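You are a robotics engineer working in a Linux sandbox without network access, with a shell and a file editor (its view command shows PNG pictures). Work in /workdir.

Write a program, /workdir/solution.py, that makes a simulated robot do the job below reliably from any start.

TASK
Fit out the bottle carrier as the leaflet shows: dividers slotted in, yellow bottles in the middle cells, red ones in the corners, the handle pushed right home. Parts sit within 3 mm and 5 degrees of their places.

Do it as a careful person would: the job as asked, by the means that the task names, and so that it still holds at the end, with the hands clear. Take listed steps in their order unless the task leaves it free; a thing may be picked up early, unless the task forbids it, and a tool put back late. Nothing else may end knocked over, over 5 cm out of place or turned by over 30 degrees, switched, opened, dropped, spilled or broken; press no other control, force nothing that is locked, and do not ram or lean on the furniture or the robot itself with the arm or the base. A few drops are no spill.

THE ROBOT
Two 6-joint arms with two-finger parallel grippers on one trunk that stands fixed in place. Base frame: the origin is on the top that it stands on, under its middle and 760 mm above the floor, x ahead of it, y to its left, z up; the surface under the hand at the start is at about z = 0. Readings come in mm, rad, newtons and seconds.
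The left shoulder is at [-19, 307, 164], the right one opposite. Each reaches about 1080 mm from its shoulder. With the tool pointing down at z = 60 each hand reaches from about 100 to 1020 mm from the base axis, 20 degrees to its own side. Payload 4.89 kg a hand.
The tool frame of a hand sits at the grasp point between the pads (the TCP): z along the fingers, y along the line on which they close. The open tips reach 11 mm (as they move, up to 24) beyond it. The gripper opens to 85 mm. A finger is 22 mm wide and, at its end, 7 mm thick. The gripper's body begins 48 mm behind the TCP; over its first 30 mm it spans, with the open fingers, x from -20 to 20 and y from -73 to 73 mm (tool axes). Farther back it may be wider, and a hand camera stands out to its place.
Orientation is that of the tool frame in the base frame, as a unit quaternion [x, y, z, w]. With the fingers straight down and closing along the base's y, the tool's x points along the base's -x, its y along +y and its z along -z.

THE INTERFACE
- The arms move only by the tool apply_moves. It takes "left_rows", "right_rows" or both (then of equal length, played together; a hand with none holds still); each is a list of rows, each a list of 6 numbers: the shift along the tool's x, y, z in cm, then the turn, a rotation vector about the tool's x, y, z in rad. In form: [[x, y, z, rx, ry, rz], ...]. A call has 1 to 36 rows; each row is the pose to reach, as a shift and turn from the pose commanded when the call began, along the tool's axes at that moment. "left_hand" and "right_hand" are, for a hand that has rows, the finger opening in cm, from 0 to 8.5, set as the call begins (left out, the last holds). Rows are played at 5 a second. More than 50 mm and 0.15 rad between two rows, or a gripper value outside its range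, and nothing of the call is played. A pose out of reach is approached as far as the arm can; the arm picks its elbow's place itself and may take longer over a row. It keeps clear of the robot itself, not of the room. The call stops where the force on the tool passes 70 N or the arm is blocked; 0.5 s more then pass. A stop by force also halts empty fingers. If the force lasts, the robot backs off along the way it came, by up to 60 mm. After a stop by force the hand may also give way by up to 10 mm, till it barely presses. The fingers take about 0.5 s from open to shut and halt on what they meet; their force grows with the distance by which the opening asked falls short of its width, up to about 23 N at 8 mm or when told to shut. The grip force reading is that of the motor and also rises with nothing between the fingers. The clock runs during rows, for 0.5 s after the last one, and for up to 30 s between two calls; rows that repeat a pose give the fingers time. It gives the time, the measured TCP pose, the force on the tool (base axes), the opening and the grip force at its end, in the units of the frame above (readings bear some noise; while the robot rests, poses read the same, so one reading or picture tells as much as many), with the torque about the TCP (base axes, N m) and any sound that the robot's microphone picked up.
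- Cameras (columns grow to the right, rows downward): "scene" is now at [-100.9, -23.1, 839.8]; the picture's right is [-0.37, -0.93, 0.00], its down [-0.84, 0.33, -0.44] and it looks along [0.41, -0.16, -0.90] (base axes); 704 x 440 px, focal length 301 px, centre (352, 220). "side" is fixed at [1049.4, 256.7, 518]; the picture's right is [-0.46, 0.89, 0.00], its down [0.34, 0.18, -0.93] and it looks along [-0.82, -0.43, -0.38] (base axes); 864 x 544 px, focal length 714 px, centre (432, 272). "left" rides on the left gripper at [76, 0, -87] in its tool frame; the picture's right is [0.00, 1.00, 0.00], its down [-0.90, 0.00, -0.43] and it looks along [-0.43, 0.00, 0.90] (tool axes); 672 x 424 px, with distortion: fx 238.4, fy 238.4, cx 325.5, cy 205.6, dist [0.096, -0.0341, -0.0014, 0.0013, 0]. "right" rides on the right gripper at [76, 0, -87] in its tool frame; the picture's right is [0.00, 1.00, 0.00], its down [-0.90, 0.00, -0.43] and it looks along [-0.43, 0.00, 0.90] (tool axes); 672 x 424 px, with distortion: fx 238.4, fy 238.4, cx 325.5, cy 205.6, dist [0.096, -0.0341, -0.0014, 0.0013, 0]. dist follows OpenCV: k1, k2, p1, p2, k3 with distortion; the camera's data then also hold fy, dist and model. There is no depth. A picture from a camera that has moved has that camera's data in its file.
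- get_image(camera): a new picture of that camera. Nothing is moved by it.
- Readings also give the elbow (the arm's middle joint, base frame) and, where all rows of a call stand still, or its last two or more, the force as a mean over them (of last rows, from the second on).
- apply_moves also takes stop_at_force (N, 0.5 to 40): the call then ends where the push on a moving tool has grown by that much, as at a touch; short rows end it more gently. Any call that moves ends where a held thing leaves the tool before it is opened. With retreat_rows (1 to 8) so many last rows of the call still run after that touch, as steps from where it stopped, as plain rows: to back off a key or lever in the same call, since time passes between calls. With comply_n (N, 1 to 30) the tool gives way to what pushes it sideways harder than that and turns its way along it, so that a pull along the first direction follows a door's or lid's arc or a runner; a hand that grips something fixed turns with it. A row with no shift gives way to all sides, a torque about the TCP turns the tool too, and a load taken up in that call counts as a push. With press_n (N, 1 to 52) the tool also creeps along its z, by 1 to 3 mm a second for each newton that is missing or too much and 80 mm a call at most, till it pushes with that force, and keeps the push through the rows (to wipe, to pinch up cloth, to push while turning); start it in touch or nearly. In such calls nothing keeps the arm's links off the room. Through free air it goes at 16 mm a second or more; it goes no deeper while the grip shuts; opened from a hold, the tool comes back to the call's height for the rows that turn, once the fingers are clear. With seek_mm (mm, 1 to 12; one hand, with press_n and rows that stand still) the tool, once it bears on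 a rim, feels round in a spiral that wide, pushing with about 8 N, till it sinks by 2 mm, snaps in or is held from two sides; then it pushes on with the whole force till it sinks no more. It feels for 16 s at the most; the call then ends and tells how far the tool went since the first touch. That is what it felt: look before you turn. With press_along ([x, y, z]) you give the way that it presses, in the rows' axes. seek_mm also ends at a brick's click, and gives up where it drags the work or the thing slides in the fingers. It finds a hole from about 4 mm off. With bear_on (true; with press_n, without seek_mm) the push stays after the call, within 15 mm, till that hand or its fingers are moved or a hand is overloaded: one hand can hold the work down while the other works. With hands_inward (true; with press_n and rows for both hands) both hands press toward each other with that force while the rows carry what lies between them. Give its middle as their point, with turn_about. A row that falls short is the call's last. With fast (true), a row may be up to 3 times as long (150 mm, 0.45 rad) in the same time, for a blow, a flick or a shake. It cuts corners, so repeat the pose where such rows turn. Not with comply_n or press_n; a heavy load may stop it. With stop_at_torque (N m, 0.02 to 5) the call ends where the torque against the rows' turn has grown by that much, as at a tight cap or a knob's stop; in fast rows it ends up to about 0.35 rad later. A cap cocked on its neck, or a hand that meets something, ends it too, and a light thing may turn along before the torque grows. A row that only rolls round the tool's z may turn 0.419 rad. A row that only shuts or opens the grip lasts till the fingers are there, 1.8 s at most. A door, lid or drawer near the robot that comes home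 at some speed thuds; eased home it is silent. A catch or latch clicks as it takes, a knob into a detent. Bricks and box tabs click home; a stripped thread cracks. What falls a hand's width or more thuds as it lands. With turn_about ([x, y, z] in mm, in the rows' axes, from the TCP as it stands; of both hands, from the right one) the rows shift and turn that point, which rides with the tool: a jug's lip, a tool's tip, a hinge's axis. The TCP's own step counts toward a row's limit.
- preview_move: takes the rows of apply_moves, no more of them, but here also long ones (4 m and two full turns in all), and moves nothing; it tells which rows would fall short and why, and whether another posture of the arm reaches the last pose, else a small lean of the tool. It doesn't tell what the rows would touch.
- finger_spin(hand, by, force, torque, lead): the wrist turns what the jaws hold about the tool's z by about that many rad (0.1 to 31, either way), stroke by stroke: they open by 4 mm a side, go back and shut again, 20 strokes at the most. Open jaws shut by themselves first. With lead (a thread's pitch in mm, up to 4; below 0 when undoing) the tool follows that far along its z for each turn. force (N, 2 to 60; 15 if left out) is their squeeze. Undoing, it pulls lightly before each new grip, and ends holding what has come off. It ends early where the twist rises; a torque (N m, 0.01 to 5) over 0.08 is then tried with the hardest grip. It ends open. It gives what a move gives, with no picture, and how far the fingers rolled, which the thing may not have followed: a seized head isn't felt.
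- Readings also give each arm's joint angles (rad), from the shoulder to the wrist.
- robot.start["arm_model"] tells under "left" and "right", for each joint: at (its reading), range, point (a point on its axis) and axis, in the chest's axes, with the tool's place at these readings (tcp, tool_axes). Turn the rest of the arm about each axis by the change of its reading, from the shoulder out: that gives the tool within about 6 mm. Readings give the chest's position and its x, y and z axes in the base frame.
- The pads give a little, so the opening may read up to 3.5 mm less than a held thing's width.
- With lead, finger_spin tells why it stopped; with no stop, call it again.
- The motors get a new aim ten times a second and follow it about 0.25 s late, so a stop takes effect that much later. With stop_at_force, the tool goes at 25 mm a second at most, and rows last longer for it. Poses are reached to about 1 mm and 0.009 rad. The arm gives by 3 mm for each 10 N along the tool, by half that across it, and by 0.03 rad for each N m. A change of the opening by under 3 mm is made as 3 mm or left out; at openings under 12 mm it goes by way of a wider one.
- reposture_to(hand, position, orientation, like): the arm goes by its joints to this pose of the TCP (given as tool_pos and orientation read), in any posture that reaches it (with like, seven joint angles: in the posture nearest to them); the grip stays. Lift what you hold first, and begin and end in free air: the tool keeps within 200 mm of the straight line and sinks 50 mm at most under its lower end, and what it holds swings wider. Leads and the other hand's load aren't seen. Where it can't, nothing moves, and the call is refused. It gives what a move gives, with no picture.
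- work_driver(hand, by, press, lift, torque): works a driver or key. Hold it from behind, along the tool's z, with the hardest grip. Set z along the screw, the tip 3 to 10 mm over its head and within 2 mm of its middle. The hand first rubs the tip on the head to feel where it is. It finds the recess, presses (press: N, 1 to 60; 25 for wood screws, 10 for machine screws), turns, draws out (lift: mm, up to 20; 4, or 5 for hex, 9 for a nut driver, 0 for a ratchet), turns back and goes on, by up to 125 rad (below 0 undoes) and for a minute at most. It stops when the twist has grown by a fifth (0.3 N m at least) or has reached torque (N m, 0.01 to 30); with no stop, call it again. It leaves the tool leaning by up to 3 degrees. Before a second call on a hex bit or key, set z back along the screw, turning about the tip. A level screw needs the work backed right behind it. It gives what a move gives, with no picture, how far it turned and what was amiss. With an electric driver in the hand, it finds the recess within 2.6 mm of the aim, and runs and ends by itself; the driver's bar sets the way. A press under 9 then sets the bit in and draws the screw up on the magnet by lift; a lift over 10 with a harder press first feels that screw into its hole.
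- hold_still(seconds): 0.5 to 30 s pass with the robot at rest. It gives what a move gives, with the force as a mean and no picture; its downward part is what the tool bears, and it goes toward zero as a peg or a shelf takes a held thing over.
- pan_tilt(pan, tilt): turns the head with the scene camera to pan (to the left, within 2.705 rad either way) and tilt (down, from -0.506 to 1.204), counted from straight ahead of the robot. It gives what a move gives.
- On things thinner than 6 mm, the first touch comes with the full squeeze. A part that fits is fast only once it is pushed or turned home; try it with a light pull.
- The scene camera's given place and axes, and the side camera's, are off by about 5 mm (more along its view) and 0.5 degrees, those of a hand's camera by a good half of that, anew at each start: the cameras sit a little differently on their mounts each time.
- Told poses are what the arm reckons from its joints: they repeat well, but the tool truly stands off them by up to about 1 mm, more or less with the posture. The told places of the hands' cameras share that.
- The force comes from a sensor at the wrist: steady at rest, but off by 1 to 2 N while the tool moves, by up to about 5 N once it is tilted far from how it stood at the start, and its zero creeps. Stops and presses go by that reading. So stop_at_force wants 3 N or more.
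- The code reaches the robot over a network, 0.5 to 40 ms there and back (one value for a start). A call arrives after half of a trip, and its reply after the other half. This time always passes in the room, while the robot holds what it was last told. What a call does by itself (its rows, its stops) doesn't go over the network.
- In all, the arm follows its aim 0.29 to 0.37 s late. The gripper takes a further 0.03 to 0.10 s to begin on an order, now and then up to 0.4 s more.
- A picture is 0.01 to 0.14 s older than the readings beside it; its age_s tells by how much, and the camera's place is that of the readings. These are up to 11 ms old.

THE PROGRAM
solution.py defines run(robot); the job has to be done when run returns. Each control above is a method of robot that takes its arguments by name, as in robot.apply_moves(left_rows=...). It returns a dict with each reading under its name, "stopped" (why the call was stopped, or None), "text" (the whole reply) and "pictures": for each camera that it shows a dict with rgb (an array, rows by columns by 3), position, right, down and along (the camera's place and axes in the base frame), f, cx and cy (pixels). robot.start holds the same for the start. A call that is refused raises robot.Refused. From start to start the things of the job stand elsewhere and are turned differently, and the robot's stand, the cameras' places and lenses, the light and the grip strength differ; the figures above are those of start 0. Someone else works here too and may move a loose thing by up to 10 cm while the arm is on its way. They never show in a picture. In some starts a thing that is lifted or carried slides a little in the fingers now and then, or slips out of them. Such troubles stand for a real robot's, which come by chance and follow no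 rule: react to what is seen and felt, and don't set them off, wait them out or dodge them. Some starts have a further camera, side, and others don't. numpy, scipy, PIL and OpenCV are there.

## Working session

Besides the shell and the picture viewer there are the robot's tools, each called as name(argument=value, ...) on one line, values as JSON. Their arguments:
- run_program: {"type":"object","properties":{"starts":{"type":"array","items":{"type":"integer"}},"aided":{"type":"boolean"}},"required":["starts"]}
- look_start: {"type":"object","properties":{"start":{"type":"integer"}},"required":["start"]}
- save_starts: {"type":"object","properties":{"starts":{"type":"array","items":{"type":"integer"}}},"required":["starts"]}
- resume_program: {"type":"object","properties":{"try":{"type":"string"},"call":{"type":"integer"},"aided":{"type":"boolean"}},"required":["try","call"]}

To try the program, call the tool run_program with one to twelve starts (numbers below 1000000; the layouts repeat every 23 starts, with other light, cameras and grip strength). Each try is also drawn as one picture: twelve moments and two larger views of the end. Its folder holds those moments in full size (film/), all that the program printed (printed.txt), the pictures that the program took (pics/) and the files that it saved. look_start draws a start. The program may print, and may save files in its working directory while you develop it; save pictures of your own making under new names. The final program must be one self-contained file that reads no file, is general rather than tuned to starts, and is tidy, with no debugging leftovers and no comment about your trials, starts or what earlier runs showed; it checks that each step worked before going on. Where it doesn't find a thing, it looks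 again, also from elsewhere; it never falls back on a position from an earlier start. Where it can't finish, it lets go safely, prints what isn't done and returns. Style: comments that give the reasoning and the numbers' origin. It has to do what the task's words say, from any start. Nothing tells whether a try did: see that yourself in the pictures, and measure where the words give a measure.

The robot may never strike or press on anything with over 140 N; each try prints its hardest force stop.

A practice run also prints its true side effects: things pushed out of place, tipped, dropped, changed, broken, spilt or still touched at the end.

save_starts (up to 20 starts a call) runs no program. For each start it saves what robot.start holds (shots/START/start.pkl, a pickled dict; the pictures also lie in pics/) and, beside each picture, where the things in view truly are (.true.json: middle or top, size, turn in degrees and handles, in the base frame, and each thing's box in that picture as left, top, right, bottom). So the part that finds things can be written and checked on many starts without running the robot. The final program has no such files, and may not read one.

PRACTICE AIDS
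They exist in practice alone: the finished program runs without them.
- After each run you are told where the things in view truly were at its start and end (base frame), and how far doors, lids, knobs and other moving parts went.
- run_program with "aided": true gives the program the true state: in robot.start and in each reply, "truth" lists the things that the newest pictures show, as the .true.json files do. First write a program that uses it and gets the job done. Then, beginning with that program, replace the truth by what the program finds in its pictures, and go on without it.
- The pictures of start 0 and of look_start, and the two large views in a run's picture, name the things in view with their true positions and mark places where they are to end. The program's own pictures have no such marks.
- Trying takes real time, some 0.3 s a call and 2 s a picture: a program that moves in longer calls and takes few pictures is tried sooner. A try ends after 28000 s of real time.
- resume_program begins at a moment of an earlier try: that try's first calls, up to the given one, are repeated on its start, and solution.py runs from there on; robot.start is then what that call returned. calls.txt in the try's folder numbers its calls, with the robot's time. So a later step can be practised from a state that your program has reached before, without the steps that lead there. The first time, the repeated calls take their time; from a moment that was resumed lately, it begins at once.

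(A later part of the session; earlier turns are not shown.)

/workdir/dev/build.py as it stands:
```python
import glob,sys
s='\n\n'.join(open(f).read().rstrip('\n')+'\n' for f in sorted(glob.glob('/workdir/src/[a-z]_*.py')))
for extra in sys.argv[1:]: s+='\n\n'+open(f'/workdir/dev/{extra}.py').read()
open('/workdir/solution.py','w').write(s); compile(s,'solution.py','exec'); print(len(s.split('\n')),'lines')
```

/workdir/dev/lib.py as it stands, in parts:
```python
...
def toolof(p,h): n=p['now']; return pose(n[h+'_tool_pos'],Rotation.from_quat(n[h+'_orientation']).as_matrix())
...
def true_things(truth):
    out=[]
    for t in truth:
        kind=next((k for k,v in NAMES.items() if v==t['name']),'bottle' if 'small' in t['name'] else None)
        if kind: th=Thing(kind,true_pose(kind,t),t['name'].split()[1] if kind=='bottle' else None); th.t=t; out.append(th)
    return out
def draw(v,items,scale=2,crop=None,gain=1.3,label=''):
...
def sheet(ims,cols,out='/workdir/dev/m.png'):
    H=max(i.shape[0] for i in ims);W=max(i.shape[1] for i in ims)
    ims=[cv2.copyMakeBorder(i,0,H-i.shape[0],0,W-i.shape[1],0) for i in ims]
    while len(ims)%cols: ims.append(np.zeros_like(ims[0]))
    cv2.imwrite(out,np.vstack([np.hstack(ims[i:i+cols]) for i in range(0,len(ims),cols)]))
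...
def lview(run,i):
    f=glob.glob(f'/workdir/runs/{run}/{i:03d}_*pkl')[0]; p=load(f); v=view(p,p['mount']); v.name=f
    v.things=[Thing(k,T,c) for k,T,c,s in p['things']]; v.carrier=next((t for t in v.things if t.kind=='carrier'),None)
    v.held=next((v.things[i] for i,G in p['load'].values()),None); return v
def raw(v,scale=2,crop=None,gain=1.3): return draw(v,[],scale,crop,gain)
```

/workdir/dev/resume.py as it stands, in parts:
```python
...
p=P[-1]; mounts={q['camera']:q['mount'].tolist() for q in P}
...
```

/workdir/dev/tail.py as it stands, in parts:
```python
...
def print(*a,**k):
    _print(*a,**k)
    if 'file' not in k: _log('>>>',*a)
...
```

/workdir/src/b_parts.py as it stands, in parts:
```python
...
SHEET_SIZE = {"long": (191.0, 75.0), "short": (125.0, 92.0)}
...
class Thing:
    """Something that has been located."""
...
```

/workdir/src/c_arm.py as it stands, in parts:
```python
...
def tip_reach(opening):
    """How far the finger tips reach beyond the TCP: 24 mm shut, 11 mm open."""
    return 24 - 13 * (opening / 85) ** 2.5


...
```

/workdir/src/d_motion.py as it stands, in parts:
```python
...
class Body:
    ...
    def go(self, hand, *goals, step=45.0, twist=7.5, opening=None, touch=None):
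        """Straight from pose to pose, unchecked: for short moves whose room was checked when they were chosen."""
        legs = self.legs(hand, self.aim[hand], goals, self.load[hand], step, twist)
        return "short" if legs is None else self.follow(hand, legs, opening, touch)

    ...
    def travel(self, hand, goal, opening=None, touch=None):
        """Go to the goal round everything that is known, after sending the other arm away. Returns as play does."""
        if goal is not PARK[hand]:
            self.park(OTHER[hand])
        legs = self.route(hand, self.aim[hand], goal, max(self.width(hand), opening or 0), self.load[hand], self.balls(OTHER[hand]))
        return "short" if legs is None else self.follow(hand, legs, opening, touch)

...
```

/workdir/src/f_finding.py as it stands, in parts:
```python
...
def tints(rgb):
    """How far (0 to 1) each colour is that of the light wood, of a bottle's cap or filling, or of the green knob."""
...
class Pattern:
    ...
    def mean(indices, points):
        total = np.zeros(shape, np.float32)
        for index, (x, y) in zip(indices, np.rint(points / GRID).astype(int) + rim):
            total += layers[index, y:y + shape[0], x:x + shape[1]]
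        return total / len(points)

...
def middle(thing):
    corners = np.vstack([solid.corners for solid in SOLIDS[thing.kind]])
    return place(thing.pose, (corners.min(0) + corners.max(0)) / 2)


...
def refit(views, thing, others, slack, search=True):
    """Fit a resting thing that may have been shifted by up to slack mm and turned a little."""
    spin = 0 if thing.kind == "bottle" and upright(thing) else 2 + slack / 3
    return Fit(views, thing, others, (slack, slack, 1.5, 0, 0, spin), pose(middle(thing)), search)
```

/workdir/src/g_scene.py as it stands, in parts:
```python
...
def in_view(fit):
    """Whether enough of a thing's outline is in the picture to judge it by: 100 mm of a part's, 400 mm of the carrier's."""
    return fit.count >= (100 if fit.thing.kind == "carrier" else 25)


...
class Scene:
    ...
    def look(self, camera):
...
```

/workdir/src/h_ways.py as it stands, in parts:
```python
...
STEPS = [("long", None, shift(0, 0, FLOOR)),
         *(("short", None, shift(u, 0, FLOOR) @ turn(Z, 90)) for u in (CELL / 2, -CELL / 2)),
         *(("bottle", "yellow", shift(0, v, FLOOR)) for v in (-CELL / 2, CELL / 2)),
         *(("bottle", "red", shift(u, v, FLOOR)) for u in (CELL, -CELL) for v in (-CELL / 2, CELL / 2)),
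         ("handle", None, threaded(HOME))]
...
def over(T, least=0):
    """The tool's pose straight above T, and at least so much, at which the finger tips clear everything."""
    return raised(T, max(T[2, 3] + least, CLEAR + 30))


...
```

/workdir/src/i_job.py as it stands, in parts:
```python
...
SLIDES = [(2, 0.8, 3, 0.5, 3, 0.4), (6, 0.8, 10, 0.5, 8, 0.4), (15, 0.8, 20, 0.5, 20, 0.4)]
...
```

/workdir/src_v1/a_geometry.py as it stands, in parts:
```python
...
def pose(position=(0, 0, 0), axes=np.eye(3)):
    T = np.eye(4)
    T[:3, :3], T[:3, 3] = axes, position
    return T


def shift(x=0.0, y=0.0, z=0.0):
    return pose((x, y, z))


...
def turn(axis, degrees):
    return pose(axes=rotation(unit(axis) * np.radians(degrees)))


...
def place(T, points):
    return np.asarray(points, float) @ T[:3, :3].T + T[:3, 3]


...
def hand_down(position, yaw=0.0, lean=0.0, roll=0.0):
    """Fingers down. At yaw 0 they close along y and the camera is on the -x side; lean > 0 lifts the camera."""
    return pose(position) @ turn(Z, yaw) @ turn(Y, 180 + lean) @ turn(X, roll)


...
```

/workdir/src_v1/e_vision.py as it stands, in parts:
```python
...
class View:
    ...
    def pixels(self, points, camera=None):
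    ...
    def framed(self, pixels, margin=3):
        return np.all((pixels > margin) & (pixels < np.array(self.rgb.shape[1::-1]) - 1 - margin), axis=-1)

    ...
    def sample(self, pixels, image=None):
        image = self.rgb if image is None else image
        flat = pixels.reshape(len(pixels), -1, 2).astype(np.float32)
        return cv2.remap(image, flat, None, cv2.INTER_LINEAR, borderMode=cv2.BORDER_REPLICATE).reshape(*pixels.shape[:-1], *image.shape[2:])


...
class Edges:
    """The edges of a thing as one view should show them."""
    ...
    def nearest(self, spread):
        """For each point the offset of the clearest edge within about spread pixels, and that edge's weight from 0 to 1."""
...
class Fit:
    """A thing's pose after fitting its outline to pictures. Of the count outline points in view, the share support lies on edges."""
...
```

View /workdir/dev/m.png

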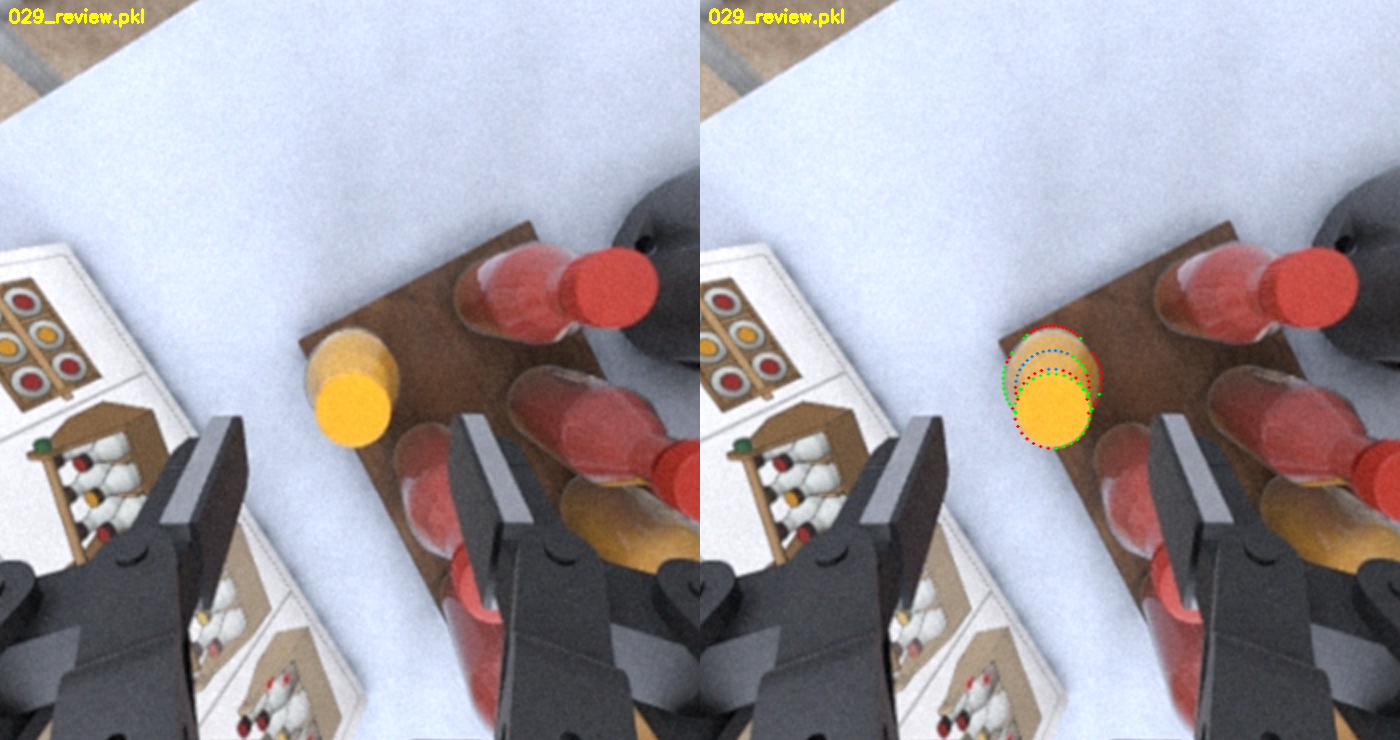

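```bash
cd /workdir/dev; cat > q.py <<'E'
from lib import *
v=lview('022_start21',29)
b=[t for t in v.things if t.kind=='bottle' and t.colour=='yellow' and t.pose[1,3]<-450][0]
oth=[t for t in v.things if t is not b]
f=refit([v],b,v.things,1.5,search=False); print(f.support,f.count)
e=Edges(v,Thing('bottle',f.pose),oth); o,w=e.nearest(1.2)
c=v.pixels(place(f.pose,[(0,0,z) for z in e.points[:,2]]))
out=np.sign(((e.at-c)*e.across).sum(1))
for z in np.unique(e.points[:,2].round()):
    m=e.points[:,2].round()==z; print(z,m.sum(),(o*out)[m].round(1),w[m].mean().round(2))
g=Fit([v],b,v.things,(3,3,3,2,2,0),pose(middle(b))); print(g.support,g.numbers)
g=Fit([v],b,v.things,(3,3,20,0,0,0),pose(middle(b))); print(g.support,g.numbers)
print([t for t in v.p['truth'] if 'yellow' in t['name']])
print(v.p['mount'], v.focal, v.centre, v.distortion)
sheet([raw(v,8,(285,180,370,265),1.0),draw(v,[(Thing('bottle',f.pose),oth)],8,(285,180,370,265),1.0)],2)
E
python q.py
```

```text
0.3723769601503456 108
3.0 16 [-0.7 -1.  -1.2 -1.3 -1.3 -1.1 -1.2 -1.4 -1.4 -1.2 -1.2 -1.3 -1.1 -0.9 -0.6 -0.5] 0.97
86.0 26 [ 1.2 -0.1 -1.9 -0.8 -0.7 -0.8 -0.8 -0.8 -1.2 -1.  -1.  -1.1 -1.2 -0.  -0.9 -1.6  0.   0.  -0.   0.1  0.1  0.1  0.2  0.5 -1.1  0.1] 0.87
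108.0 24 [ 2.  -0.5 -1.6 -1.1 -0.8  0.   0.1  0.2 -0.4 -0.4  0.3 -0.8 -0.5 -1.   0.9  1.   0.6 -0.2 -0.7 -0.9  0.1 -2.7 -1.8  1.4] 0.44
150.0 12 [ 0.2 -0.7 -1.5 -1.9 -2.   0.3  0.4 -2.1 -2.3 -1.5 -1.3 -0.6] 0.56
165.0 30 [-0.4 -0.4 -0.3 -0.   0.   0.1  0.1  0.2  0.5  0.5  0.6  0.1  0.3  0.3  0.2 -0.   0.3 -0.1 -0.1 -0.2 -0.2 -0.2 -0.6 -0.9 -0.9 -1.1 -1.  -1.1 -1.  -1. ] 0.81
0.6252377220188026 [ 0.48  0.72 -0.63  0.39 -0.71]
0.6016007170288099 [ 0.47  1.16 -5.01]
[{'name': 'small yellow bottle', 'centre': [320.0, -496.0, 97.0], 'size': [56.0, 56.0, 165.0], 'yaw': 143.0, 'tilt': 0, 'foot_top_z': [14.0, 179.0]}, {'name': 'small yellow bottle', 'centre': [218.0, -312.0, 97.0], 'size': [56.0, 56.0, 165.0], 'yaw': -91.0, 'tilt': 1, 'foot_top_z': [14.0, 180.0]}]
[[ 1.   -0.    0.    0.74]
 [ 0.    1.   -0.   -0.55]
 [-0.    0.    1.    5.59]
 [ 0.    0.    0.    1.  ]] [238.4 238.4] [325.5 205.6] [ 0.1  -0.03 -0.    0.    0.  ]
```

View /workdir/dev/m.png

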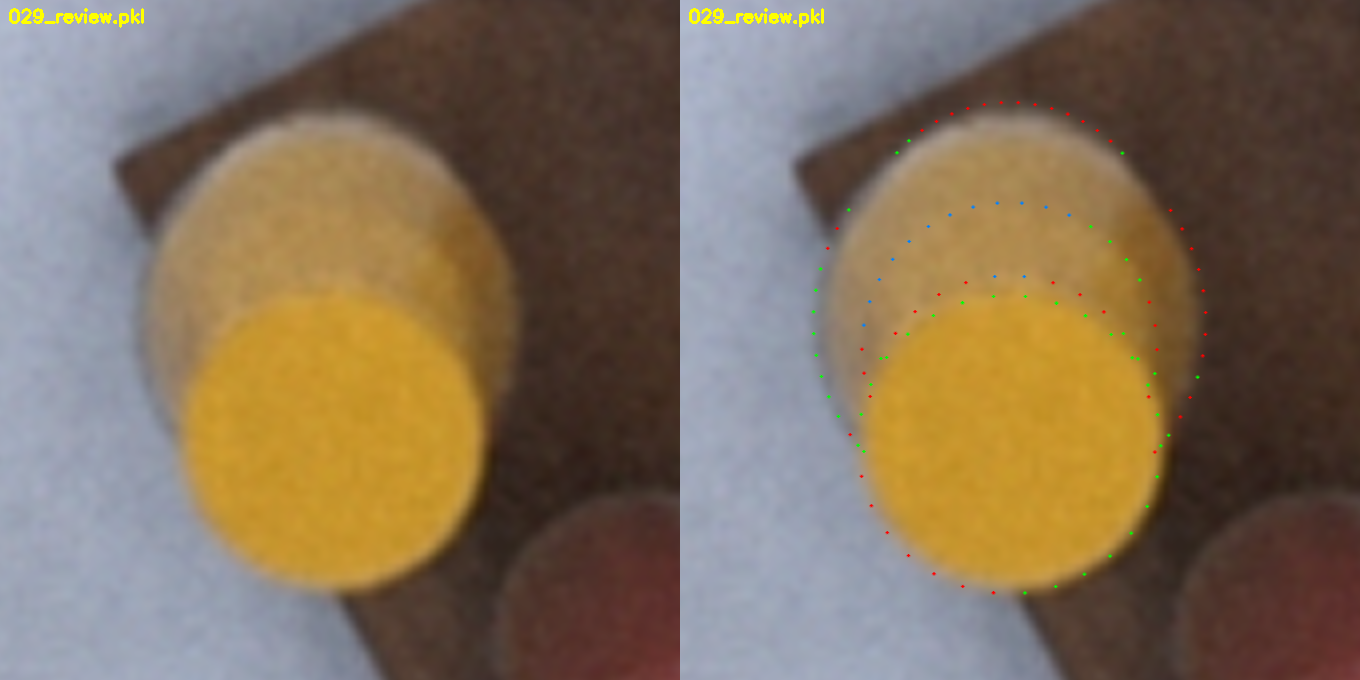

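```bash
cd /workdir/dev; cat > t_sup.py <<'E'
import re,glob,collections,numpy as np
S=collections.defaultdict(list)
for f in glob.glob('/workdir/runs/02[2-9]_*/log.txt')+glob.glob('/workdir/runs/019_*/log.txt'):
    pic=''
    for l in open(f):
        if l.startswith('PIC'): pic=l.split()[1].split('_',1)[1]; pn=l.split()[1]
        m=re.match(r'\s+fit (\w+) s([\d.]+) n(\d+) .*ERR\[(.*?)\].* (\w+)$',l)
        if m:
            e=np.array(eval(m[4]))
            if np.linalg.norm(e[:2])<4 and int(m[3])>=(100 if m[1]=='carrier' else 25): S[m[1],m[5],pic].append((float(m[2]),f.split('/')[3],pn))
for k in sorted(S):
    v=np.array([s[0] for s in S[k]]); print(k,len(v),np.percentile(v,[0,2,10,50,90]).round(2),sorted(S[k])[0][1:])
E
python t_sup.py; ls ../runs/022_start21 | head -50; du -sh ../runs
```

```text
('bottle', 'measure_load', 'sight') 511 [0.25 0.38 0.46 0.57 0.65] ('022_start30', '039_sight')
('bottle', 'refit', 'review') 775 [0.34 0.39 0.51 0.63 0.72] ('022_start21', '055_review')
('bottle', 'shows', 'shows') 55 [0.47 0.5  0.56 0.66 0.76] ('019_start43', '063_shows')
('carrier', 'refit', 'push_home') 16 [0.66 0.66 0.69 0.76 0.84] ('022_start5', '079_push_home')
('carrier', 'refit', 'review') 56 [0.67 0.68 0.71 0.77 0.84] ('022_start30', '050_review')
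('carrier', 'refit', 'shows') 126 [0.56 0.59 0.64 0.73 0.82] ('019_start43', '079_shows')
('carrier', 'refit', 'sight') 875 [0.32 0.57 0.65 0.76 0.83] ('019_start3', '036_sight')
('carrier', 'refit', 'survey') 15 [0.7  0.7  0.7  0.76 0.81] ('019_start21', '092_survey')
('handle', 'measure_load', 'sight') 126 [0.39 0.54 0.6  0.7  0.79] ('022_start30', '079_sight')
('handle', 'push_home', 'push_home') 8 [0.57 0.57 0.58 0.7  0.77] ('022_start5', '079_push_home')
('handle', 'refit', 'review') 148 [0.76 0.78 0.81 0.88 0.92] ('022_start5', '072_review')
('handle', 'shows', 'shows') 8 [0.61 0.63 0.72 0.8  0.85] ('022_start5', '082_shows')
('long', 'measure_load', 'sight') 114 [0.27 0.46 0.65 0.79 0.9 ] ('022_start4', '014_sight')
('long', 'refit', 'review') 48 [0.53 0.66 0.69 0.82 0.91] ('022_start6', '012_review')
('short', 'measure_load', 'sight') 219 [0.21 0.47 0.72 0.84 0.91] ('022_start8', '020_sight')
('short', 'refit', 'review') 240 [0.55 0.59 0.69 0.81 0.96] ('022_start8', '013_review')
001_look_down.pkl
002_calibrate.pkl
003_calibrate.pkl
004_calibrate.pkl
005_survey.pkl
006_survey.pkl
007_calibrate.pkl
008_calibrate.pkl
009_calibrate.pkl
010_survey.pkl
011_survey.pkl
012_review.pkl
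013_review.pkl
014_sight.pkl
015_sight.pkl
016_sight.pkl
017_sight.pkl
018_review.pkl
019_review.pkl
020_sight.pkl
021_sight.pkl
022_sight.pkl
023_sight.pkl
024_review.pkl
025_review.pkl
026_sight.pkl
027_sight.pkl
028_sight.pkl
029_review.pkl
030_look_down.pkl
031_survey.pkl
032_survey.pkl
033_survey.pkl
034_survey.pkl
035_review.pkl
036_look_down.pkl
037_survey.pkl
038_survey.pkl
039_survey.pkl
040_survey.pkl
041_review.pkl
042_review.pkl
043_look_down.pkl
044_survey.pkl
045_survey.pkl
046_survey.pkl
047_survey.pkl
048_review.pkl
049_review.pkl
050_look_down.pkl
3.5G	../runs
```

```bash
cd /workdir/dev; cat > t_ring.py <<'E'
from lib import *
import collections
H=collections.defaultdict(list)
files=[f for f in sorted(glob.glob('/workdir/runs/022_*/*.pkl')+glob.glob('/workdir/runs/019_*/*.pkl')) if 'review' in f or 'sight' in f]
for f in files[::2]:
    run,i=f.split('/')[3],int(os.path.basename(f)[:3]); v=lview(run,i)
    for b in v.things:
        if b.kind!='bottle' or ('sight' in f and b is not v.held): continue
        oth=[t for t in v.things if t is not b]
        if b is v.held: fit=Fit([v],b,oth,SLIDES[1],pivot=toolof(v.p,v.p['camera'])@shift(0,0,8))
        else: fit=Fit([v],b,oth,(3,3,1.5,1,1,0),pose(middle(b)),search=False)
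        if fit.count<60 or fit.support<0.3: continue
        e=Edges(v,Thing('bottle',fit.pose),oth); o,w=e.nearest(1.5)
        P=e.points; W=place(fit.pose,P); d=np.linalg.norm(W-v.pose[:3,3],axis=1)
        if d.mean()>350: continue
        big=P*(1+1/np.maximum(np.hypot(P[:,0],P[:,1]),1))[:,None]; big[:,2]=P[:,2]
        rate=((v.pixels(place(fit.pose,big))-e.at)*e.across).sum(1)
        for z,oo,ww,r in zip(P[:,2],o,w,rate):
            key=('ring',z) if z in(0,3,86,97,108,150,165) else ('side',0 if z<86 else 86 if z<97 else 97 if z<108 else 150)
            if abs(r)>0.4: H[('held' if b is v.held else 'rest',)+key].append((oo/r,ww))
for k in sorted(H):
    a=np.array(H[k]); h,_=np.histogram(a[:,0],np.arange(-3.25,3.3,0.5),weights=a[:,1]); print(k,len(a),'w %.2f'%a[:,1].mean(),(100*h/len(a)).round().astype(int))
E
time python t_ring.py
```

```text
('held', 'ring', np.float64(3.0)) 1383 w 0.94 [ 1  1  4  6  9 20 38 10  3  1  1  0  0]
('held', 'ring', np.float64(86.0)) 1424 w 0.85 [ 0  0  1  2  7 10 23 24 13  3  1  0  0]
('held', 'ring', np.float64(97.0)) 160 w 0.80 [ 0  1  2  2 15 17 17 14  5  2  1  2  0]
('held', 'ring', np.float64(108.0)) 2844 w 0.62 [ 0  0  1  3  6  9 24 13  4  2  1  0  0]
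('held', 'ring', np.float64(150.0)) 1223 w 0.87 [ 0  0  0  1  6 17 51 12  1  0  0  0  0]
('held', 'ring', np.float64(165.0)) 2522 w 0.79 [ 0  0  0  1  5 19 43  7  3  1  0  0  0]
('held', 'side', 0) 2787 w 0.91 [ 0  0  1  2  5 13 39 25  5  1  0  0  0]
('held', 'side', 86) 300 w 0.78 [ 0  0  2  4  9 14 18 14 10  2  2  3  1]
('held', 'side', 97) 300 w 0.82 [ 0  0  1  2  8 14 28 15 10  4  2  0  0]
('held', 'side', 150) 114 w 0.88 [ 0  0  0  2 18 20 20 11  9  7  0  0  0]
('rest', 'ring', np.float64(3.0)) 3705 w 0.88 [ 1  1  2  1  2 10 58 10  1  0  0  0  0]
('rest', 'ring', np.float64(86.0)) 3113 w 0.82 [ 0  0  2  5 12 13 19 16  9  3  1  0  0]
('rest', 'ring', np.float64(97.0)) 142 w 0.81 [ 1  1  1  7 22 17 12  7  4  5  3  2  0]
('rest', 'ring', np.float64(108.0)) 5390 w 0.66 [ 0  0  1  4  7 13 24 10  2  2  1  1  0]
('rest', 'ring', np.float64(150.0)) 2402 w 0.85 [ 0  0  0  1  5 15 50 10  2  0  0  0  0]
('rest', 'ring', np.float64(165.0)) 5086 w 0.88 [ 0  0  0  1  5 28 44  7  2  1  0  0  0]
('rest', 'side', 0) 5026 w 0.86 [ 1  1  3  7  8 12 28 19  6  1  0  0  0]
('rest', 'side', 86) 368 w 0.82 [ 0  1  3  8 10 13 17  9  8  4  7  2  0]
('rest', 'side', 97) 303 w 0.84 [ 0  1  3  7 10 18 20  8  5  5  5  2  0]
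('rest', 'side', 150) 923 w 0.92 [ 0  0  0  0  3  8 66 12  1  0  0  0  0]
real	0m21.286s
user	0m19.903s
sys	0m1.494s
```

```bash
cd /workdir/dev; cat > t_tol.py <<'E'
from lib import *
import collections
rng=np.random.default_rng(0)
def scores(v,th,oth):
    e=Edges(v,th,oth); o,w=e.nearest(1.2)
    px=v.pixels(place(th.pose,[(x,y,165) for x,y in ((0,0),(11,0),(0,11),(-11,0),(0,-11))]))
    col=np.mean(v.framed(px)*tints(v.sample(px))[th.colour])
    return [np.mean(w*(np.abs(o)<t)) for t in(0.8,1.2,1.6)]+[np.mean(w*np.exp(-.5*(o/s)**2)) for s in(0.7,1.0)]+[col]
R=collections.defaultdict(list)
files=[f for f in sorted(glob.glob('/workdir/runs/022_*/*.pkl')+glob.glob('/workdir/runs/019_*/*.pkl')) if 'review' in f or 'survey' in f or 'shows' in f]
for f in files:
    run,i=f.split('/')[3],int(os.path.basename(f)[:3]); v=lview(run,i)
    tt=true_things(v.p['truth']); tt=[t for t in tt if t.t['tilt']<5 or t.kind=='handle']
    tag=os.path.basename(f)[4:-4]
    for b in tt:
        if b.kind!='bottle': continue
        if tag=='review' and np.linalg.norm((b.pose-toolof(v.p,v.p['camera']))[:2,3])>60: continue
        if tag=='shows' and b.pose[2,3]>10: continue
        if tag!='review' and rng.random()<.6: continue
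        oth=[t for t in tt if t is not b]
        fit=refit([v],b,oth,8)
        if fit.count>=25: R[tag,'true'].append(scores(v,Thing('bottle',fit.pose,b.colour),oth)+[fit.count,f])
        for k in range(2):
            a=rng.random()*6.28; r=rng.uniform(18,100); h=Thing('bottle',shift(r*np.cos(a),r*np.sin(a))@b.pose,b.colour)
            if min(np.linalg.norm((h.pose-t.pose)[:2,3]) for t in tt if t.kind=='bottle')<18: continue
            fit=refit([v],h,oth,8)
            if fit.count>=25: R[tag,'false'].append(scores(v,Thing('bottle',fit.pose,b.colour),oth)+[fit.count,f])
pickle.dump(dict(R),open('/tmp/tol.pkl','wb'))
for k in sorted(R):
    a=np.array([r[:6] for r in R[k]]); print(k,len(a)); print(np.percentile(a,[0,2,10,50] if k[1]=='true' else [50,90,98,100],axis=0))
E
time python t_tol.py
```

```text
('review', 'false') 236
[[0.14 0.19 0.22 0.15 0.18 0.  ]
 [0.23 0.3  0.36 0.23 0.28 0.4 ]
 [0.3  0.37 0.43 0.29 0.36 1.  ]
 [0.36 0.49 0.55 0.37 0.46 1.  ]]
('review', 'true') 119
[[0.34 0.5  0.59 0.39 0.48 1.  ]
 [0.36 0.55 0.62 0.39 0.5  1.  ]
 [0.5  0.62 0.68 0.47 0.55 1.  ]
 [0.64 0.72 0.77 0.6  0.67 1.  ]]
('shows', 'false') 164
[[0.19 0.26 0.32 0.2  0.25 0.  ]
 [0.35 0.46 0.52 0.36 0.43 0.64]
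 [0.44 0.54 0.6  0.4  0.49 0.86]
 [0.64 0.7  0.8  0.63 0.71 1.  ]]
('shows', 'true') 94
[[0.24 0.31 0.38 0.25 0.32 0.  ]
 [0.41 0.55 0.6  0.42 0.5  0.  ]
 [0.56 0.64 0.69 0.52 0.6  0.25]
 [0.66 0.75 0.8  0.62 0.7  1.  ]]
('survey', 'false') 504
[[0.18 0.24 0.28 0.18 0.23 0.  ]
 [0.3  0.38 0.45 0.3  0.36 0.8 ]
 [0.42 0.52 0.6  0.42 0.49 1.  ]
 [0.59 0.68 0.71 0.54 0.62 1.  ]]
('survey', 'true') 271
[[0.42 0.54 0.62 0.46 0.54 0.  ]
 [0.49 0.6  0.65 0.48 0.56 0.  ]
 [0.54 0.64 0.69 0.52 0.6  0.  ]
 [0.64 0.73 0.77 0.61 0.67 1.  ]]
real	0m58.584s
user	0m58.029s
sys	0m0.692s
```

```bash
cd /workdir/dev; cat > t_tol2.py <<'E'
from lib import *
import collections
rng=np.random.default_rng(0)
def scores(v,th,oth):
    e=Edges(v,th,oth); o,w=e.nearest(1.2)
    return [np.mean(w*(np.abs(o)<t)) for t in(0.8,1.0,1.2,1.6)]
R=collections.defaultdict(list)
files=[f for f in sorted(glob.glob('/workdir/runs/022_*/*.pkl')+glob.glob('/workdir/runs/019_*/*.pkl')) if 'review' in f or 'survey' in f or 'sight' in f]
for f in files:
    run,i=f.split('/')[3],int(os.path.basename(f)[:3]); tag=os.path.basename(f)[4:-4]
    if tag=='sight' and rng.random()<.7: continue
    v=lview(run,i)
    tt=true_things(v.p['truth']); tt=[t for t in tt if (t.t['tilt']<5 or t.kind=='handle')]
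    for b in tt:
        if b.kind=='bottle' or (tag=='sight')!=(b.kind=='carrier'): continue
        if b.kind in SHEET_SIZE and abs(b.pose[2,3]-14)>2 or b.kind=='handle' and b.pose[2,3]>40: continue
        if tag=='review' and np.linalg.norm(middle(b)[:2]-toolof(v.p,v.p['camera'])[:2,3])>60: continue
        oth=[t for t in tt if t is not b]
        fit=refit([v],b,oth,8)
        if in_view(fit): R[b.kind,tag,'true'].append(scores(v,Thing(b.kind,fit.pose),oth)+[fit.count,f])
        for k in range(2):
            a=rng.random()*6.28; r=rng.uniform(18,100); h=Thing(b.kind,shift(r*np.cos(a),r*np.sin(a))@b.pose,b.colour)
            if min(np.linalg.norm((h.pose-t.pose)[:2,3]) for t in tt if t.kind==b.kind)<18: continue
            fit=refit([v],h,oth,8)
            if in_view(fit): R[b.kind,tag,'false'].append(scores(v,Thing(b.kind,fit.pose),oth)+[fit.count,f])
for k in sorted(R):
    a=np.array([r[:4] for r in R[k]]); print(k,len(a),*np.percentile(a,[0,2,10,50] if k[2]=='true' else [100,98,90,50],axis=0))
E
time python t_tol2.py
```

```text
('carrier', 'sight', 'false') 268 [0.66 0.72 0.76 0.8 ] [0.52 0.54 0.57 0.59] [0.36 0.39 0.42 0.45] [0.18 0.2  0.23 0.26]
('carrier', 'sight', 'true') 136 [0.52 0.56 0.61 0.65] [0.59 0.64 0.67 0.7 ] [0.67 0.7  0.73 0.74] [0.76 0.8  0.81 0.83]
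('handle', 'review', 'false') 52 [0.79 0.79 0.8  0.82] [0.75 0.75 0.76 0.77] [0.48 0.49 0.51 0.54] [0.21 0.26 0.3  0.33]
('handle', 'review', 'true') 26 [0.76 0.79 0.81 0.87] [0.77 0.79 0.82 0.87] [0.82 0.84 0.86 0.89] [0.88 0.89 0.91 0.92]
('handle', 'survey', 'false') 260 [0.78 0.8  0.89 0.92] [0.69 0.73 0.75 0.77] [0.54 0.57 0.6  0.65] [0.21 0.25 0.28 0.32]
('handle', 'survey', 'true') 123 [0.19 0.27 0.27 0.33] [0.28 0.34 0.37 0.44] [0.7  0.74 0.77 0.82] [0.79 0.84 0.87 0.89]
('long', 'review', 'false') 48 [0.68 0.68 0.68 0.68] [0.45 0.45 0.46 0.46] [0.36 0.37 0.39 0.43] [0.19 0.21 0.22 0.25]
('long', 'review', 'true') 24 [0.67 0.69 0.69 0.77] [0.68 0.69 0.71 0.77] [0.69 0.71 0.75 0.78] [0.81 0.87 0.87 0.88]
('long', 'survey', 'false') 91 [0.68 0.82 0.85 0.91] [0.61 0.67 0.68 0.74] [0.54 0.56 0.57 0.61] [0.18 0.21 0.23 0.26]
('long', 'survey', 'true') 48 [0.62 0.67 0.71 0.74] [0.67 0.7  0.72 0.76] [0.71 0.73 0.74 0.79] [0.77 0.79 0.81 0.86]
('short', 'review', 'false') 94 [0.47 0.51 0.55 0.64] [0.43 0.46 0.5  0.58] [0.35 0.38 0.4  0.44] [0.2  0.22 0.25 0.28]
('short', 'review', 'true') 48 [0.62 0.77 0.77 0.77] [0.76 0.77 0.77 0.77] [0.83 0.85 0.86 0.89] [0.94 0.94 0.95 0.95]
('short', 'survey', 'false') 161 [0.6  0.68 0.71 0.71] [0.53 0.57 0.6  0.64] [0.4  0.42 0.44 0.49] [0.21 0.23 0.27 0.31]
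('short', 'survey', 'true') 84 [0.47 0.48 0.49 0.5 ] [0.54 0.57 0.57 0.61] [0.64 0.68 0.71 0.72] [0.78 0.81 0.83 0.85]
real	1m13.723s
user	1m44.406s
sys	0m2.918s
```

```bash
cd /workdir/dev; cat > t_tol3.py <<'E'
from lib import *
import collections
def scores(v,th,oth):
    e=Edges(v,th,oth); o,w=e.nearest(1.2)
    px=v.pixels(place(th.pose,[(x,y,165) for x,y in ((0,0),(9,0),(0,9),(-9,0),(0,-9))]))
    col=np.mean(v.framed(px)*tints(v.sample(px))[th.colour])
    return [np.mean(w*(np.abs(o)<t)) for t in(0.8,1.2)]+[col]
R=collections.defaultdict(list)
files=[f for f in sorted(glob.glob('/workdir/runs/022_*/*.pkl')+glob.glob('/workdir/runs/019_*/*.pkl')) if 'shows' in f]
for f in files:
    run,i=f.split('/')[3],int(os.path.basename(f)[:3]); v=lview(run,i)
    seated=[t for t,(k,T,c,s) in zip(v.things,v.p['things']) if s and k=='bottle']
    for kind,colour,seat in STEPS[3:9]:
        th=Thing(kind,v.carrier.pose@seat,colour)
        if any(np.linalg.norm((t.pose-th.pose)[:2,3])<10 for t in seated): continue
        true=any('small' in t['name'] and np.linalg.norm(np.array(t['centre'][:2])-th.pose[:2,3])<10 for t in v.p['truth'])
        fit=Fit([v],th,v.things,(5,5,5,0,0,0),pose(middle(th)))
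        if in_view(fit): R[true,colour].append(scores(v,Thing(kind,fit.pose,colour),v.things)+[f])
for k in sorted(R):
    a=np.array([r[:3] for r in R[k]]); print(k,len(a),*np.percentile(a,[0,2,10,50] if k[0] else [100,98,90,50],axis=0))
E
time python t_tol3.py
```

```text
(False, 'red') 125 [0.59 0.71 0.1 ] [0.5  0.63 0.06] [0.32 0.41 0.  ] [0.24 0.32 0.  ]
(False, 'yellow') 10 [0.31 0.44 0.73] [0.31 0.43 0.71] [0.3  0.4  0.65] [0.25 0.32 0.52]
(True, 'red') 36 [0.47 0.63 1.  ] [0.5  0.64 1.  ] [0.56 0.67 1.  ] [0.65 0.74 1.  ]
(True, 'yellow') 19 [0.48 0.61 1.  ] [0.51 0.64 1.  ] [0.6  0.73 1.  ] [0.7  0.78 1.  ]
real	0m8.631s
user	0m8.661s
sys	0m0.160s
```

```bash
cd /workdir/dev; cat resume.py; cat x_drop.py; sed -n 196,215p ../runs/022_start6/log.txt | cut -c1-150; grep -n "PIC" ../runs/022_start6/log.txt | sed -n 28,42p; cat > q.py <<'E'
from lib import *
sheet([raw(lview('022_start6',i),1.2) for i in (29,32,34,38)],2)
print([t for t in lview('022_start6',29).p['truth'] if 'div' in t['name']])
E
python q.py
```

```text
"""python resume.py RUN PIC script : builds solution.py = src + tail + state of that picture + dev/script.py (defines trial(job))."""
import sys,glob,pickle,base64,subprocess,numpy as np
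run,pic,script=sys.argv[1],int(sys.argv[2]),sys.argv[3]
P=[pickle.load(open(f,'rb')) for f in sorted(glob.glob(f'/workdir/runs/{run}/[0-9]*.pkl'))[:pic]]
p=P[-1]; mounts={q['camera']:q['mount'].tolist() for q in P}
n=int(run.split('start')[1]); st=pickle.load(open(f'/workdir/shots/{n%23}/start.pkl','rb'))
state=dict(mounts=mounts,things=[(k,T.tolist(),c,s) for k,T,c,s in p['things']],load={h:(i,G.tolist()) for h,(i,G) in p['load'].items()},now=p['now'],arm_model=st['arm_model'])
state['now']={k:v for k,v in state['now'].items() if k!='text'}
open('/workdir/dev/state.py','w').write(f'''_STATE={state!r}
def _run(robot):
    robot.start={{**_STATE['now'],'arm_model':_STATE['arm_model']}}
    job=Job(robot); s=job.scene; s.things.clear()
    for k,T,c,seated in _STATE['things']:
        t=Thing(k.replace('mast','fixtures'),np.array(T),c); s.things.append(t)
        if k=='carrier': s.carrier=t
        if seated: s.seats[t]=inverse(s.carrier.pose)@t.pose
    s.mounts.update({{k:np.array(v) for k,v in _STATE['mounts'].items()}})
    for h,(i,G) in _STATE['load'].items(): job.body.load[h]=(s.things[i],np.array(G)); job.origin=s.things[i].pose
    trial(job)
''')
subprocess.run(['python','/workdir/dev/build.py','tail','state',script])
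calls=[l.split() for l in open(f'/workdir/runs/{run}/calls.txt') if 'get_image' in l]; print('try',run,'call',calls[pic-1][0])
def show(job,tag):
    r=job.body.robot.hold_still(seconds=2); job.scene.look('scene')
    print(tag,[(t['name'].split()[1][0]+t['name'].split()[-1][0],[round(c) for c in t['centre']],t['tilt']) for t in _S['truth'] if t['name'].startswith(('small','bottle carrier','long','short','carrier h')) and 'leaf' not in t['name']],r['text'].count('thud'))
def drop(job,hand,T):
    job.carry(hand,aloft('bottle',T)); job.move(hand,T,step=25); part=job.body.load[hand][0]
    job.release(hand,85); job.rise(hand); job.body.things.remove(part); job.body.park(hand); job.body.now=job.body.robot.pan_tilt(pan=0.,tilt=1.15)
def trial(job):
    C=job.scene.carrier.pose; hand='right'
    for k,at in enumerate(DROPS):
        if k:
            part,plan=job.pick('bottle','red',STEPS[5][2]); job.take(part,plan,HOLDS['bottle']); hand=plan.hand
        T=job.held_pose(hand); T=pose(place(C,at) if len(at)==3 else (*job.origin[:2,3],at[0]),T[:3,:3])
        drop(job,hand,T); show(job,at)
DROPS=[(0,72,110),(63,56,110),(-63,12,110)]
  l t237.8 n8 f8.0 p[277.9, 171.0, 112.0] F[-0.5, -1.1, 1.0] M[0.19, -0.15, -0.09] w34.8 take<_step 
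  l t239.5 n4 f p[277.9, 171.0, 112.0] F[-0.3, -1.1, 0.7] M[0.18, -0.1, -0.1] w6.0 grip<shut<take 
  l t241.6 n7 f p[277.6, 171.2, 151.3] F[-0.7, -1.2, 0.2] M[0.19, -0.18, -0.13] w6.0 take<_step 
  l t258.5 n24 f20.0 p[401.5, -91.5, 190.1] F[-0.3, -1.4, 0.3] M[0.22, -0.09, -0.14] w0.0 travel<carry<arrive stopped in row 24 (left hand): the held 
>>> The short divider: it slipped from the fingers. Looking again.
  l t260.2 n4 f p[401.5, -91.5, 190.1] F[-0.1, -1.5, 0.2] M[0.24, -0.07, -0.15] w14.8 grip<let_go<_step 
  l t262.3 n7 f p[401.1, -91.2, 267.8] F[-0.5, -1.3, 0.7] M[0.19, -0.14, -0.13] w14.8 rise<let_go<_step 
  l t264.4 n7 f p[401.7, -91.3, 420.3] F[-0.2, -1.1, 0.8] M[0.18, -0.09, -0.12] w14.8 look_down<survey<_step 
  l t268.4 n16 f p[400.1, 286.3, 729.5] F[0.9, 2.7, -1.2] M[-0.29, -0.05, -0.25] w14.8 travel<park<look_down 
PIC 029_look_down scene look_down<survey<_step cpu 24
      fit carrier s0.84 n483 [-1.2, 11.4, 0.1, 0.1] sd[0.27, 0.26, 0.47, 0.18]  refit
  r t273.3 n15 f p[380.0, -296.8, 340.4] F[-2.1, 0.9, -0.3] M[-0.08, -0.24, 0.11] w85.3 travel<survey<_step 
PIC 030_survey right survey<_step cpu 24
  r t275.2 n6 f p[360.4, -417.5, 340.1] F[-1.4, 0.6, -0.5] M[-0.05, -0.13, 0.08] w85.3 travel<survey<_step 
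PIC 031_survey right survey<_step cpu 24
  r t279.0 n15 f p[399.9, -286.3, 730.2] F[3.2, -2.0, 0.6] M[0.14, 0.3, 0.17] w85.3 travel<park<travel 
  l t282.7 n15 f p[379.7, 63.0, 340.1] F[-0.7, -0.8, 0.8] M[0.14, -0.17, -0.09] w14.8 travel<survey<_step 
PIC 032_survey left survey<_step cpu 24
  l t284.7 n6 f p[359.6, 182.4, 339.5] F[-0.5, -1.3, 0.6] M[0.2, -0.14, -0.13] w14.8 travel<survey<_step 
PIC 033_survey left survey<_step cpu 24
191:PIC 028_review left review<take<_step cpu 23
205:PIC 029_look_down scene look_down<survey<_step cpu 24
208:PIC 030_survey right survey<_step cpu 24
210:PIC 031_survey right survey<_step cpu 24
213:PIC 032_survey left survey<_step cpu 24
215:PIC 033_survey left survey<_step cpu 24
229:PIC 034_survey left survey<_step cpu 32
231:PIC 035_survey left survey<_step cpu 32
233:PIC 036_survey left survey<_step cpu 32
235:PIC 037_survey left survey<_step cpu 32
249:PIC 038_survey right survey<_step cpu 42
251:PIC 039_survey right survey<_step cpu 42
253:PIC 040_survey right survey<_step cpu 42
255:PIC 041_survey right survey<_step cpu 42
286:PIC 042_look_down scene look_down<survey<_step cpu 57
[{'name': 'long divider', 'centre': [225.0, -117.0, 46.0], 'size': [191.0, 6.0, 75.0], 'yaw': -90.0, 'tilt': 0, 'foot_top_z': [8.0, 83.0]}, {'name': 'short divider', 'centre': [410.0, -140.0, 3.0], 'size': [125.0, 6.0, 92.0], 'yaw': -14.0, 'tilt': 90, 'foot_top_z': [0.0, 6.0]}, {'name': 'short divider', 'centre': [225.0, -150.0, 54.0], 'size': [125.0, 6.0, 92.0], 'yaw': 0.0, 'tilt': 0, 'foot_top_z': [8.0, 100.0]}]
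```

View /workdir/dev/m.png

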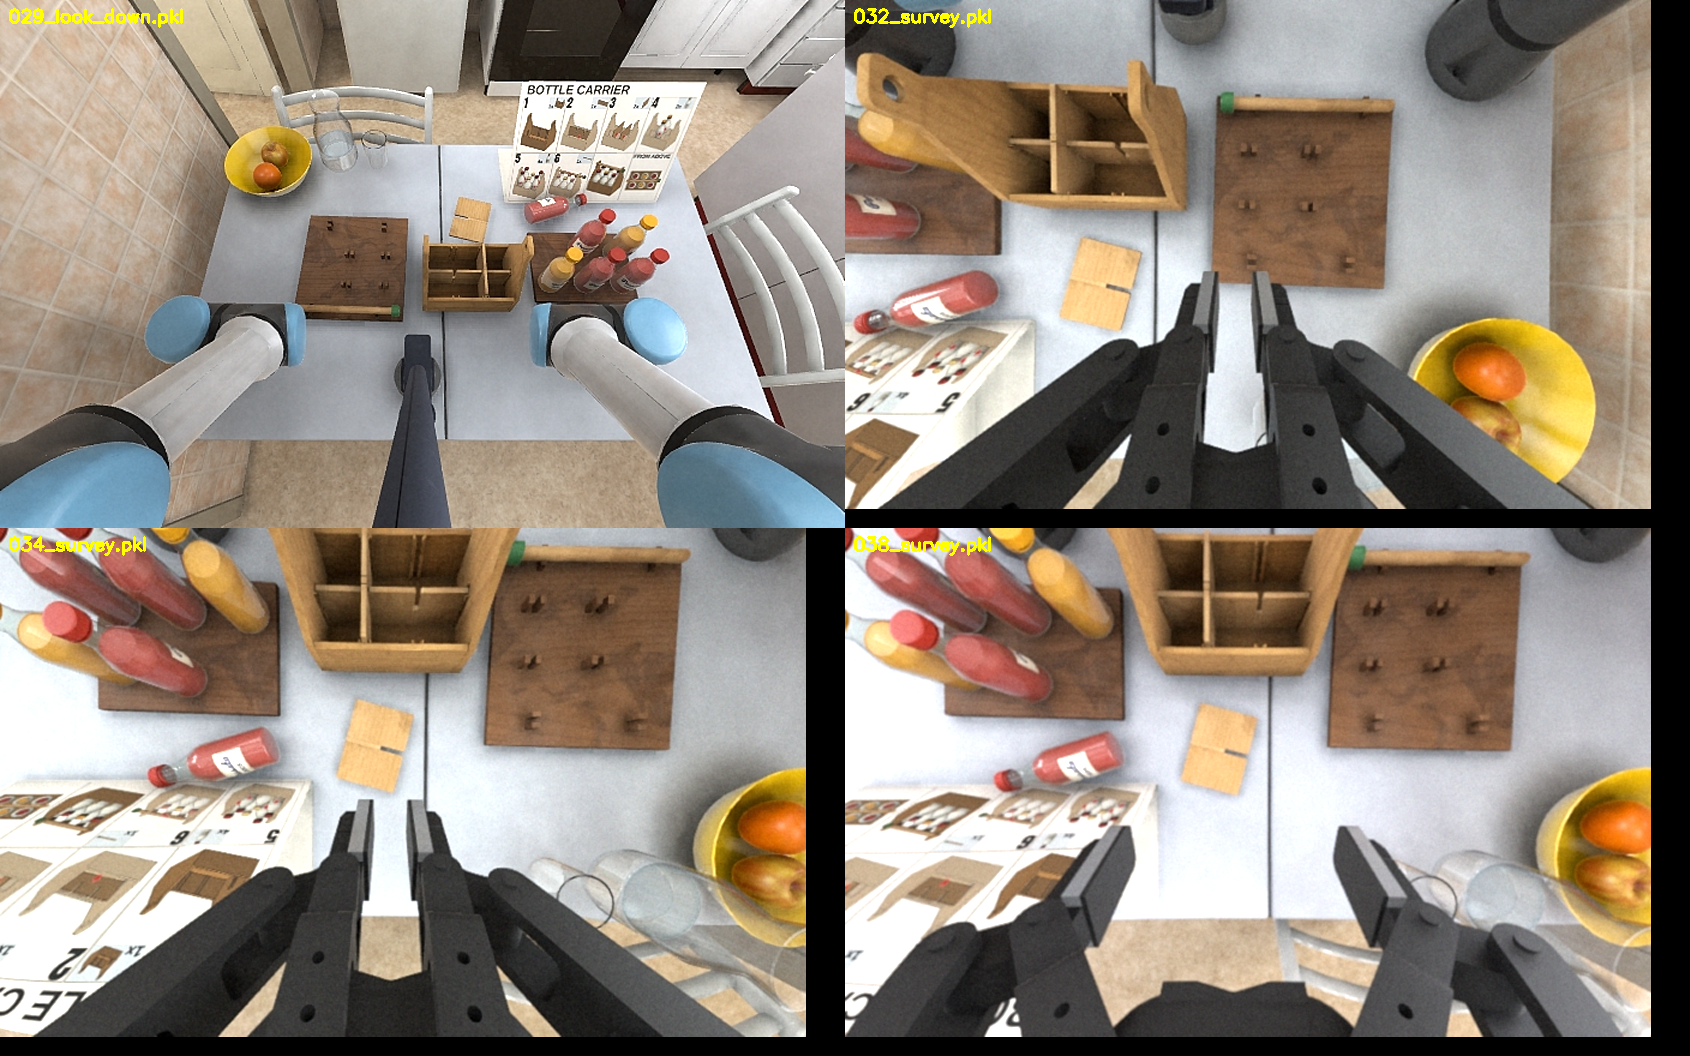

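```bash
cd /workdir/dev; cat > x_flat.py <<'E'
def truth(job,tag):
    job.scene.look('scene')
    t=[t for t in _S['truth'] if t['name']=='short divider' and t['centre'][0]>310]
    print(tag,[(x['centre'],x['yaw'],x['tilt']) for x in t],job.body.now['right_tool_pos'],job.body.now['right_force'])
    return t[0] if t else None
def trial(job):
    b=job.body; hand='right'
    t=truth(job,'start')
    # hinge frame: y from foot to top
    H=pose((*t['centre'][:2],0))@turn(Z,t['yaw']+180)@shift(0,-46,0)
    op=50; tip=tip_reach(op)
    def tool(y,z,lean=0):   # lower inner corner of the finger tips at (y,z); camera towards the foot
        return H@hand_down((0,y,z),90,lean)@shift(-11,0,-tip)
    print(b.travel(hand,over(tool(100,0)),op))
    b.go(hand,tool(100,20)); print(b.go(hand,tool(100,-5),touch=5)); z0=(b.tool(hand)@shift(0,0,tip))[2,3]; print('table at',z0)
    b.go(hand,tool(100,z0+1)); b.go(hand,tool(90,z0+1),step=3); truth(job,'pushed')
    for k in range(1,5):
        b.go(hand,tool(90-3*k,z0+1+2*k),step=2); truth(job,f'up {k}')
    job.scene.look('right')
    b.go(hand,tool(85,40)); t=truth(job,'off')
    H=pose((*t['centre'][:2],0))@turn(Z,t['yaw']+180)@shift(0,-46,0)
    b.go(hand,tool(35,40)); print(b.go(hand,tool(35,-5),touch=15)); A=b.aim[hand]
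    print(b.robot.hold_still(seconds=1)['right_force'])
    for k in range(1,4):
        b.go(hand,shift(0,8*k,0)@A,step=2); truth(job,f'drag {k}')
    b.go(hand,shift(0,0,30)@b.aim[hand]); print(b.robot.hold_still(seconds=1)['right_force'])
    b.go(hand,tool(140,40)); print(b.go(hand,tool(140,-5),touch=15)); A=b.aim[hand]
    print(b.robot.hold_still(seconds=1)['right_force'])
    for k in range(1,4):
        b.go(hand,shift(0,8*k,0)@A,step=2); truth(job,f'bare drag {k}')
    b.go(hand,shift(0,0,30)@b.aim[hand]); print(b.robot.hold_still(seconds=1)['right_force'])
E
python resume.py 022_start6 29 x_flat
```

```text
1838 lines
try 022_start6 call 94
```

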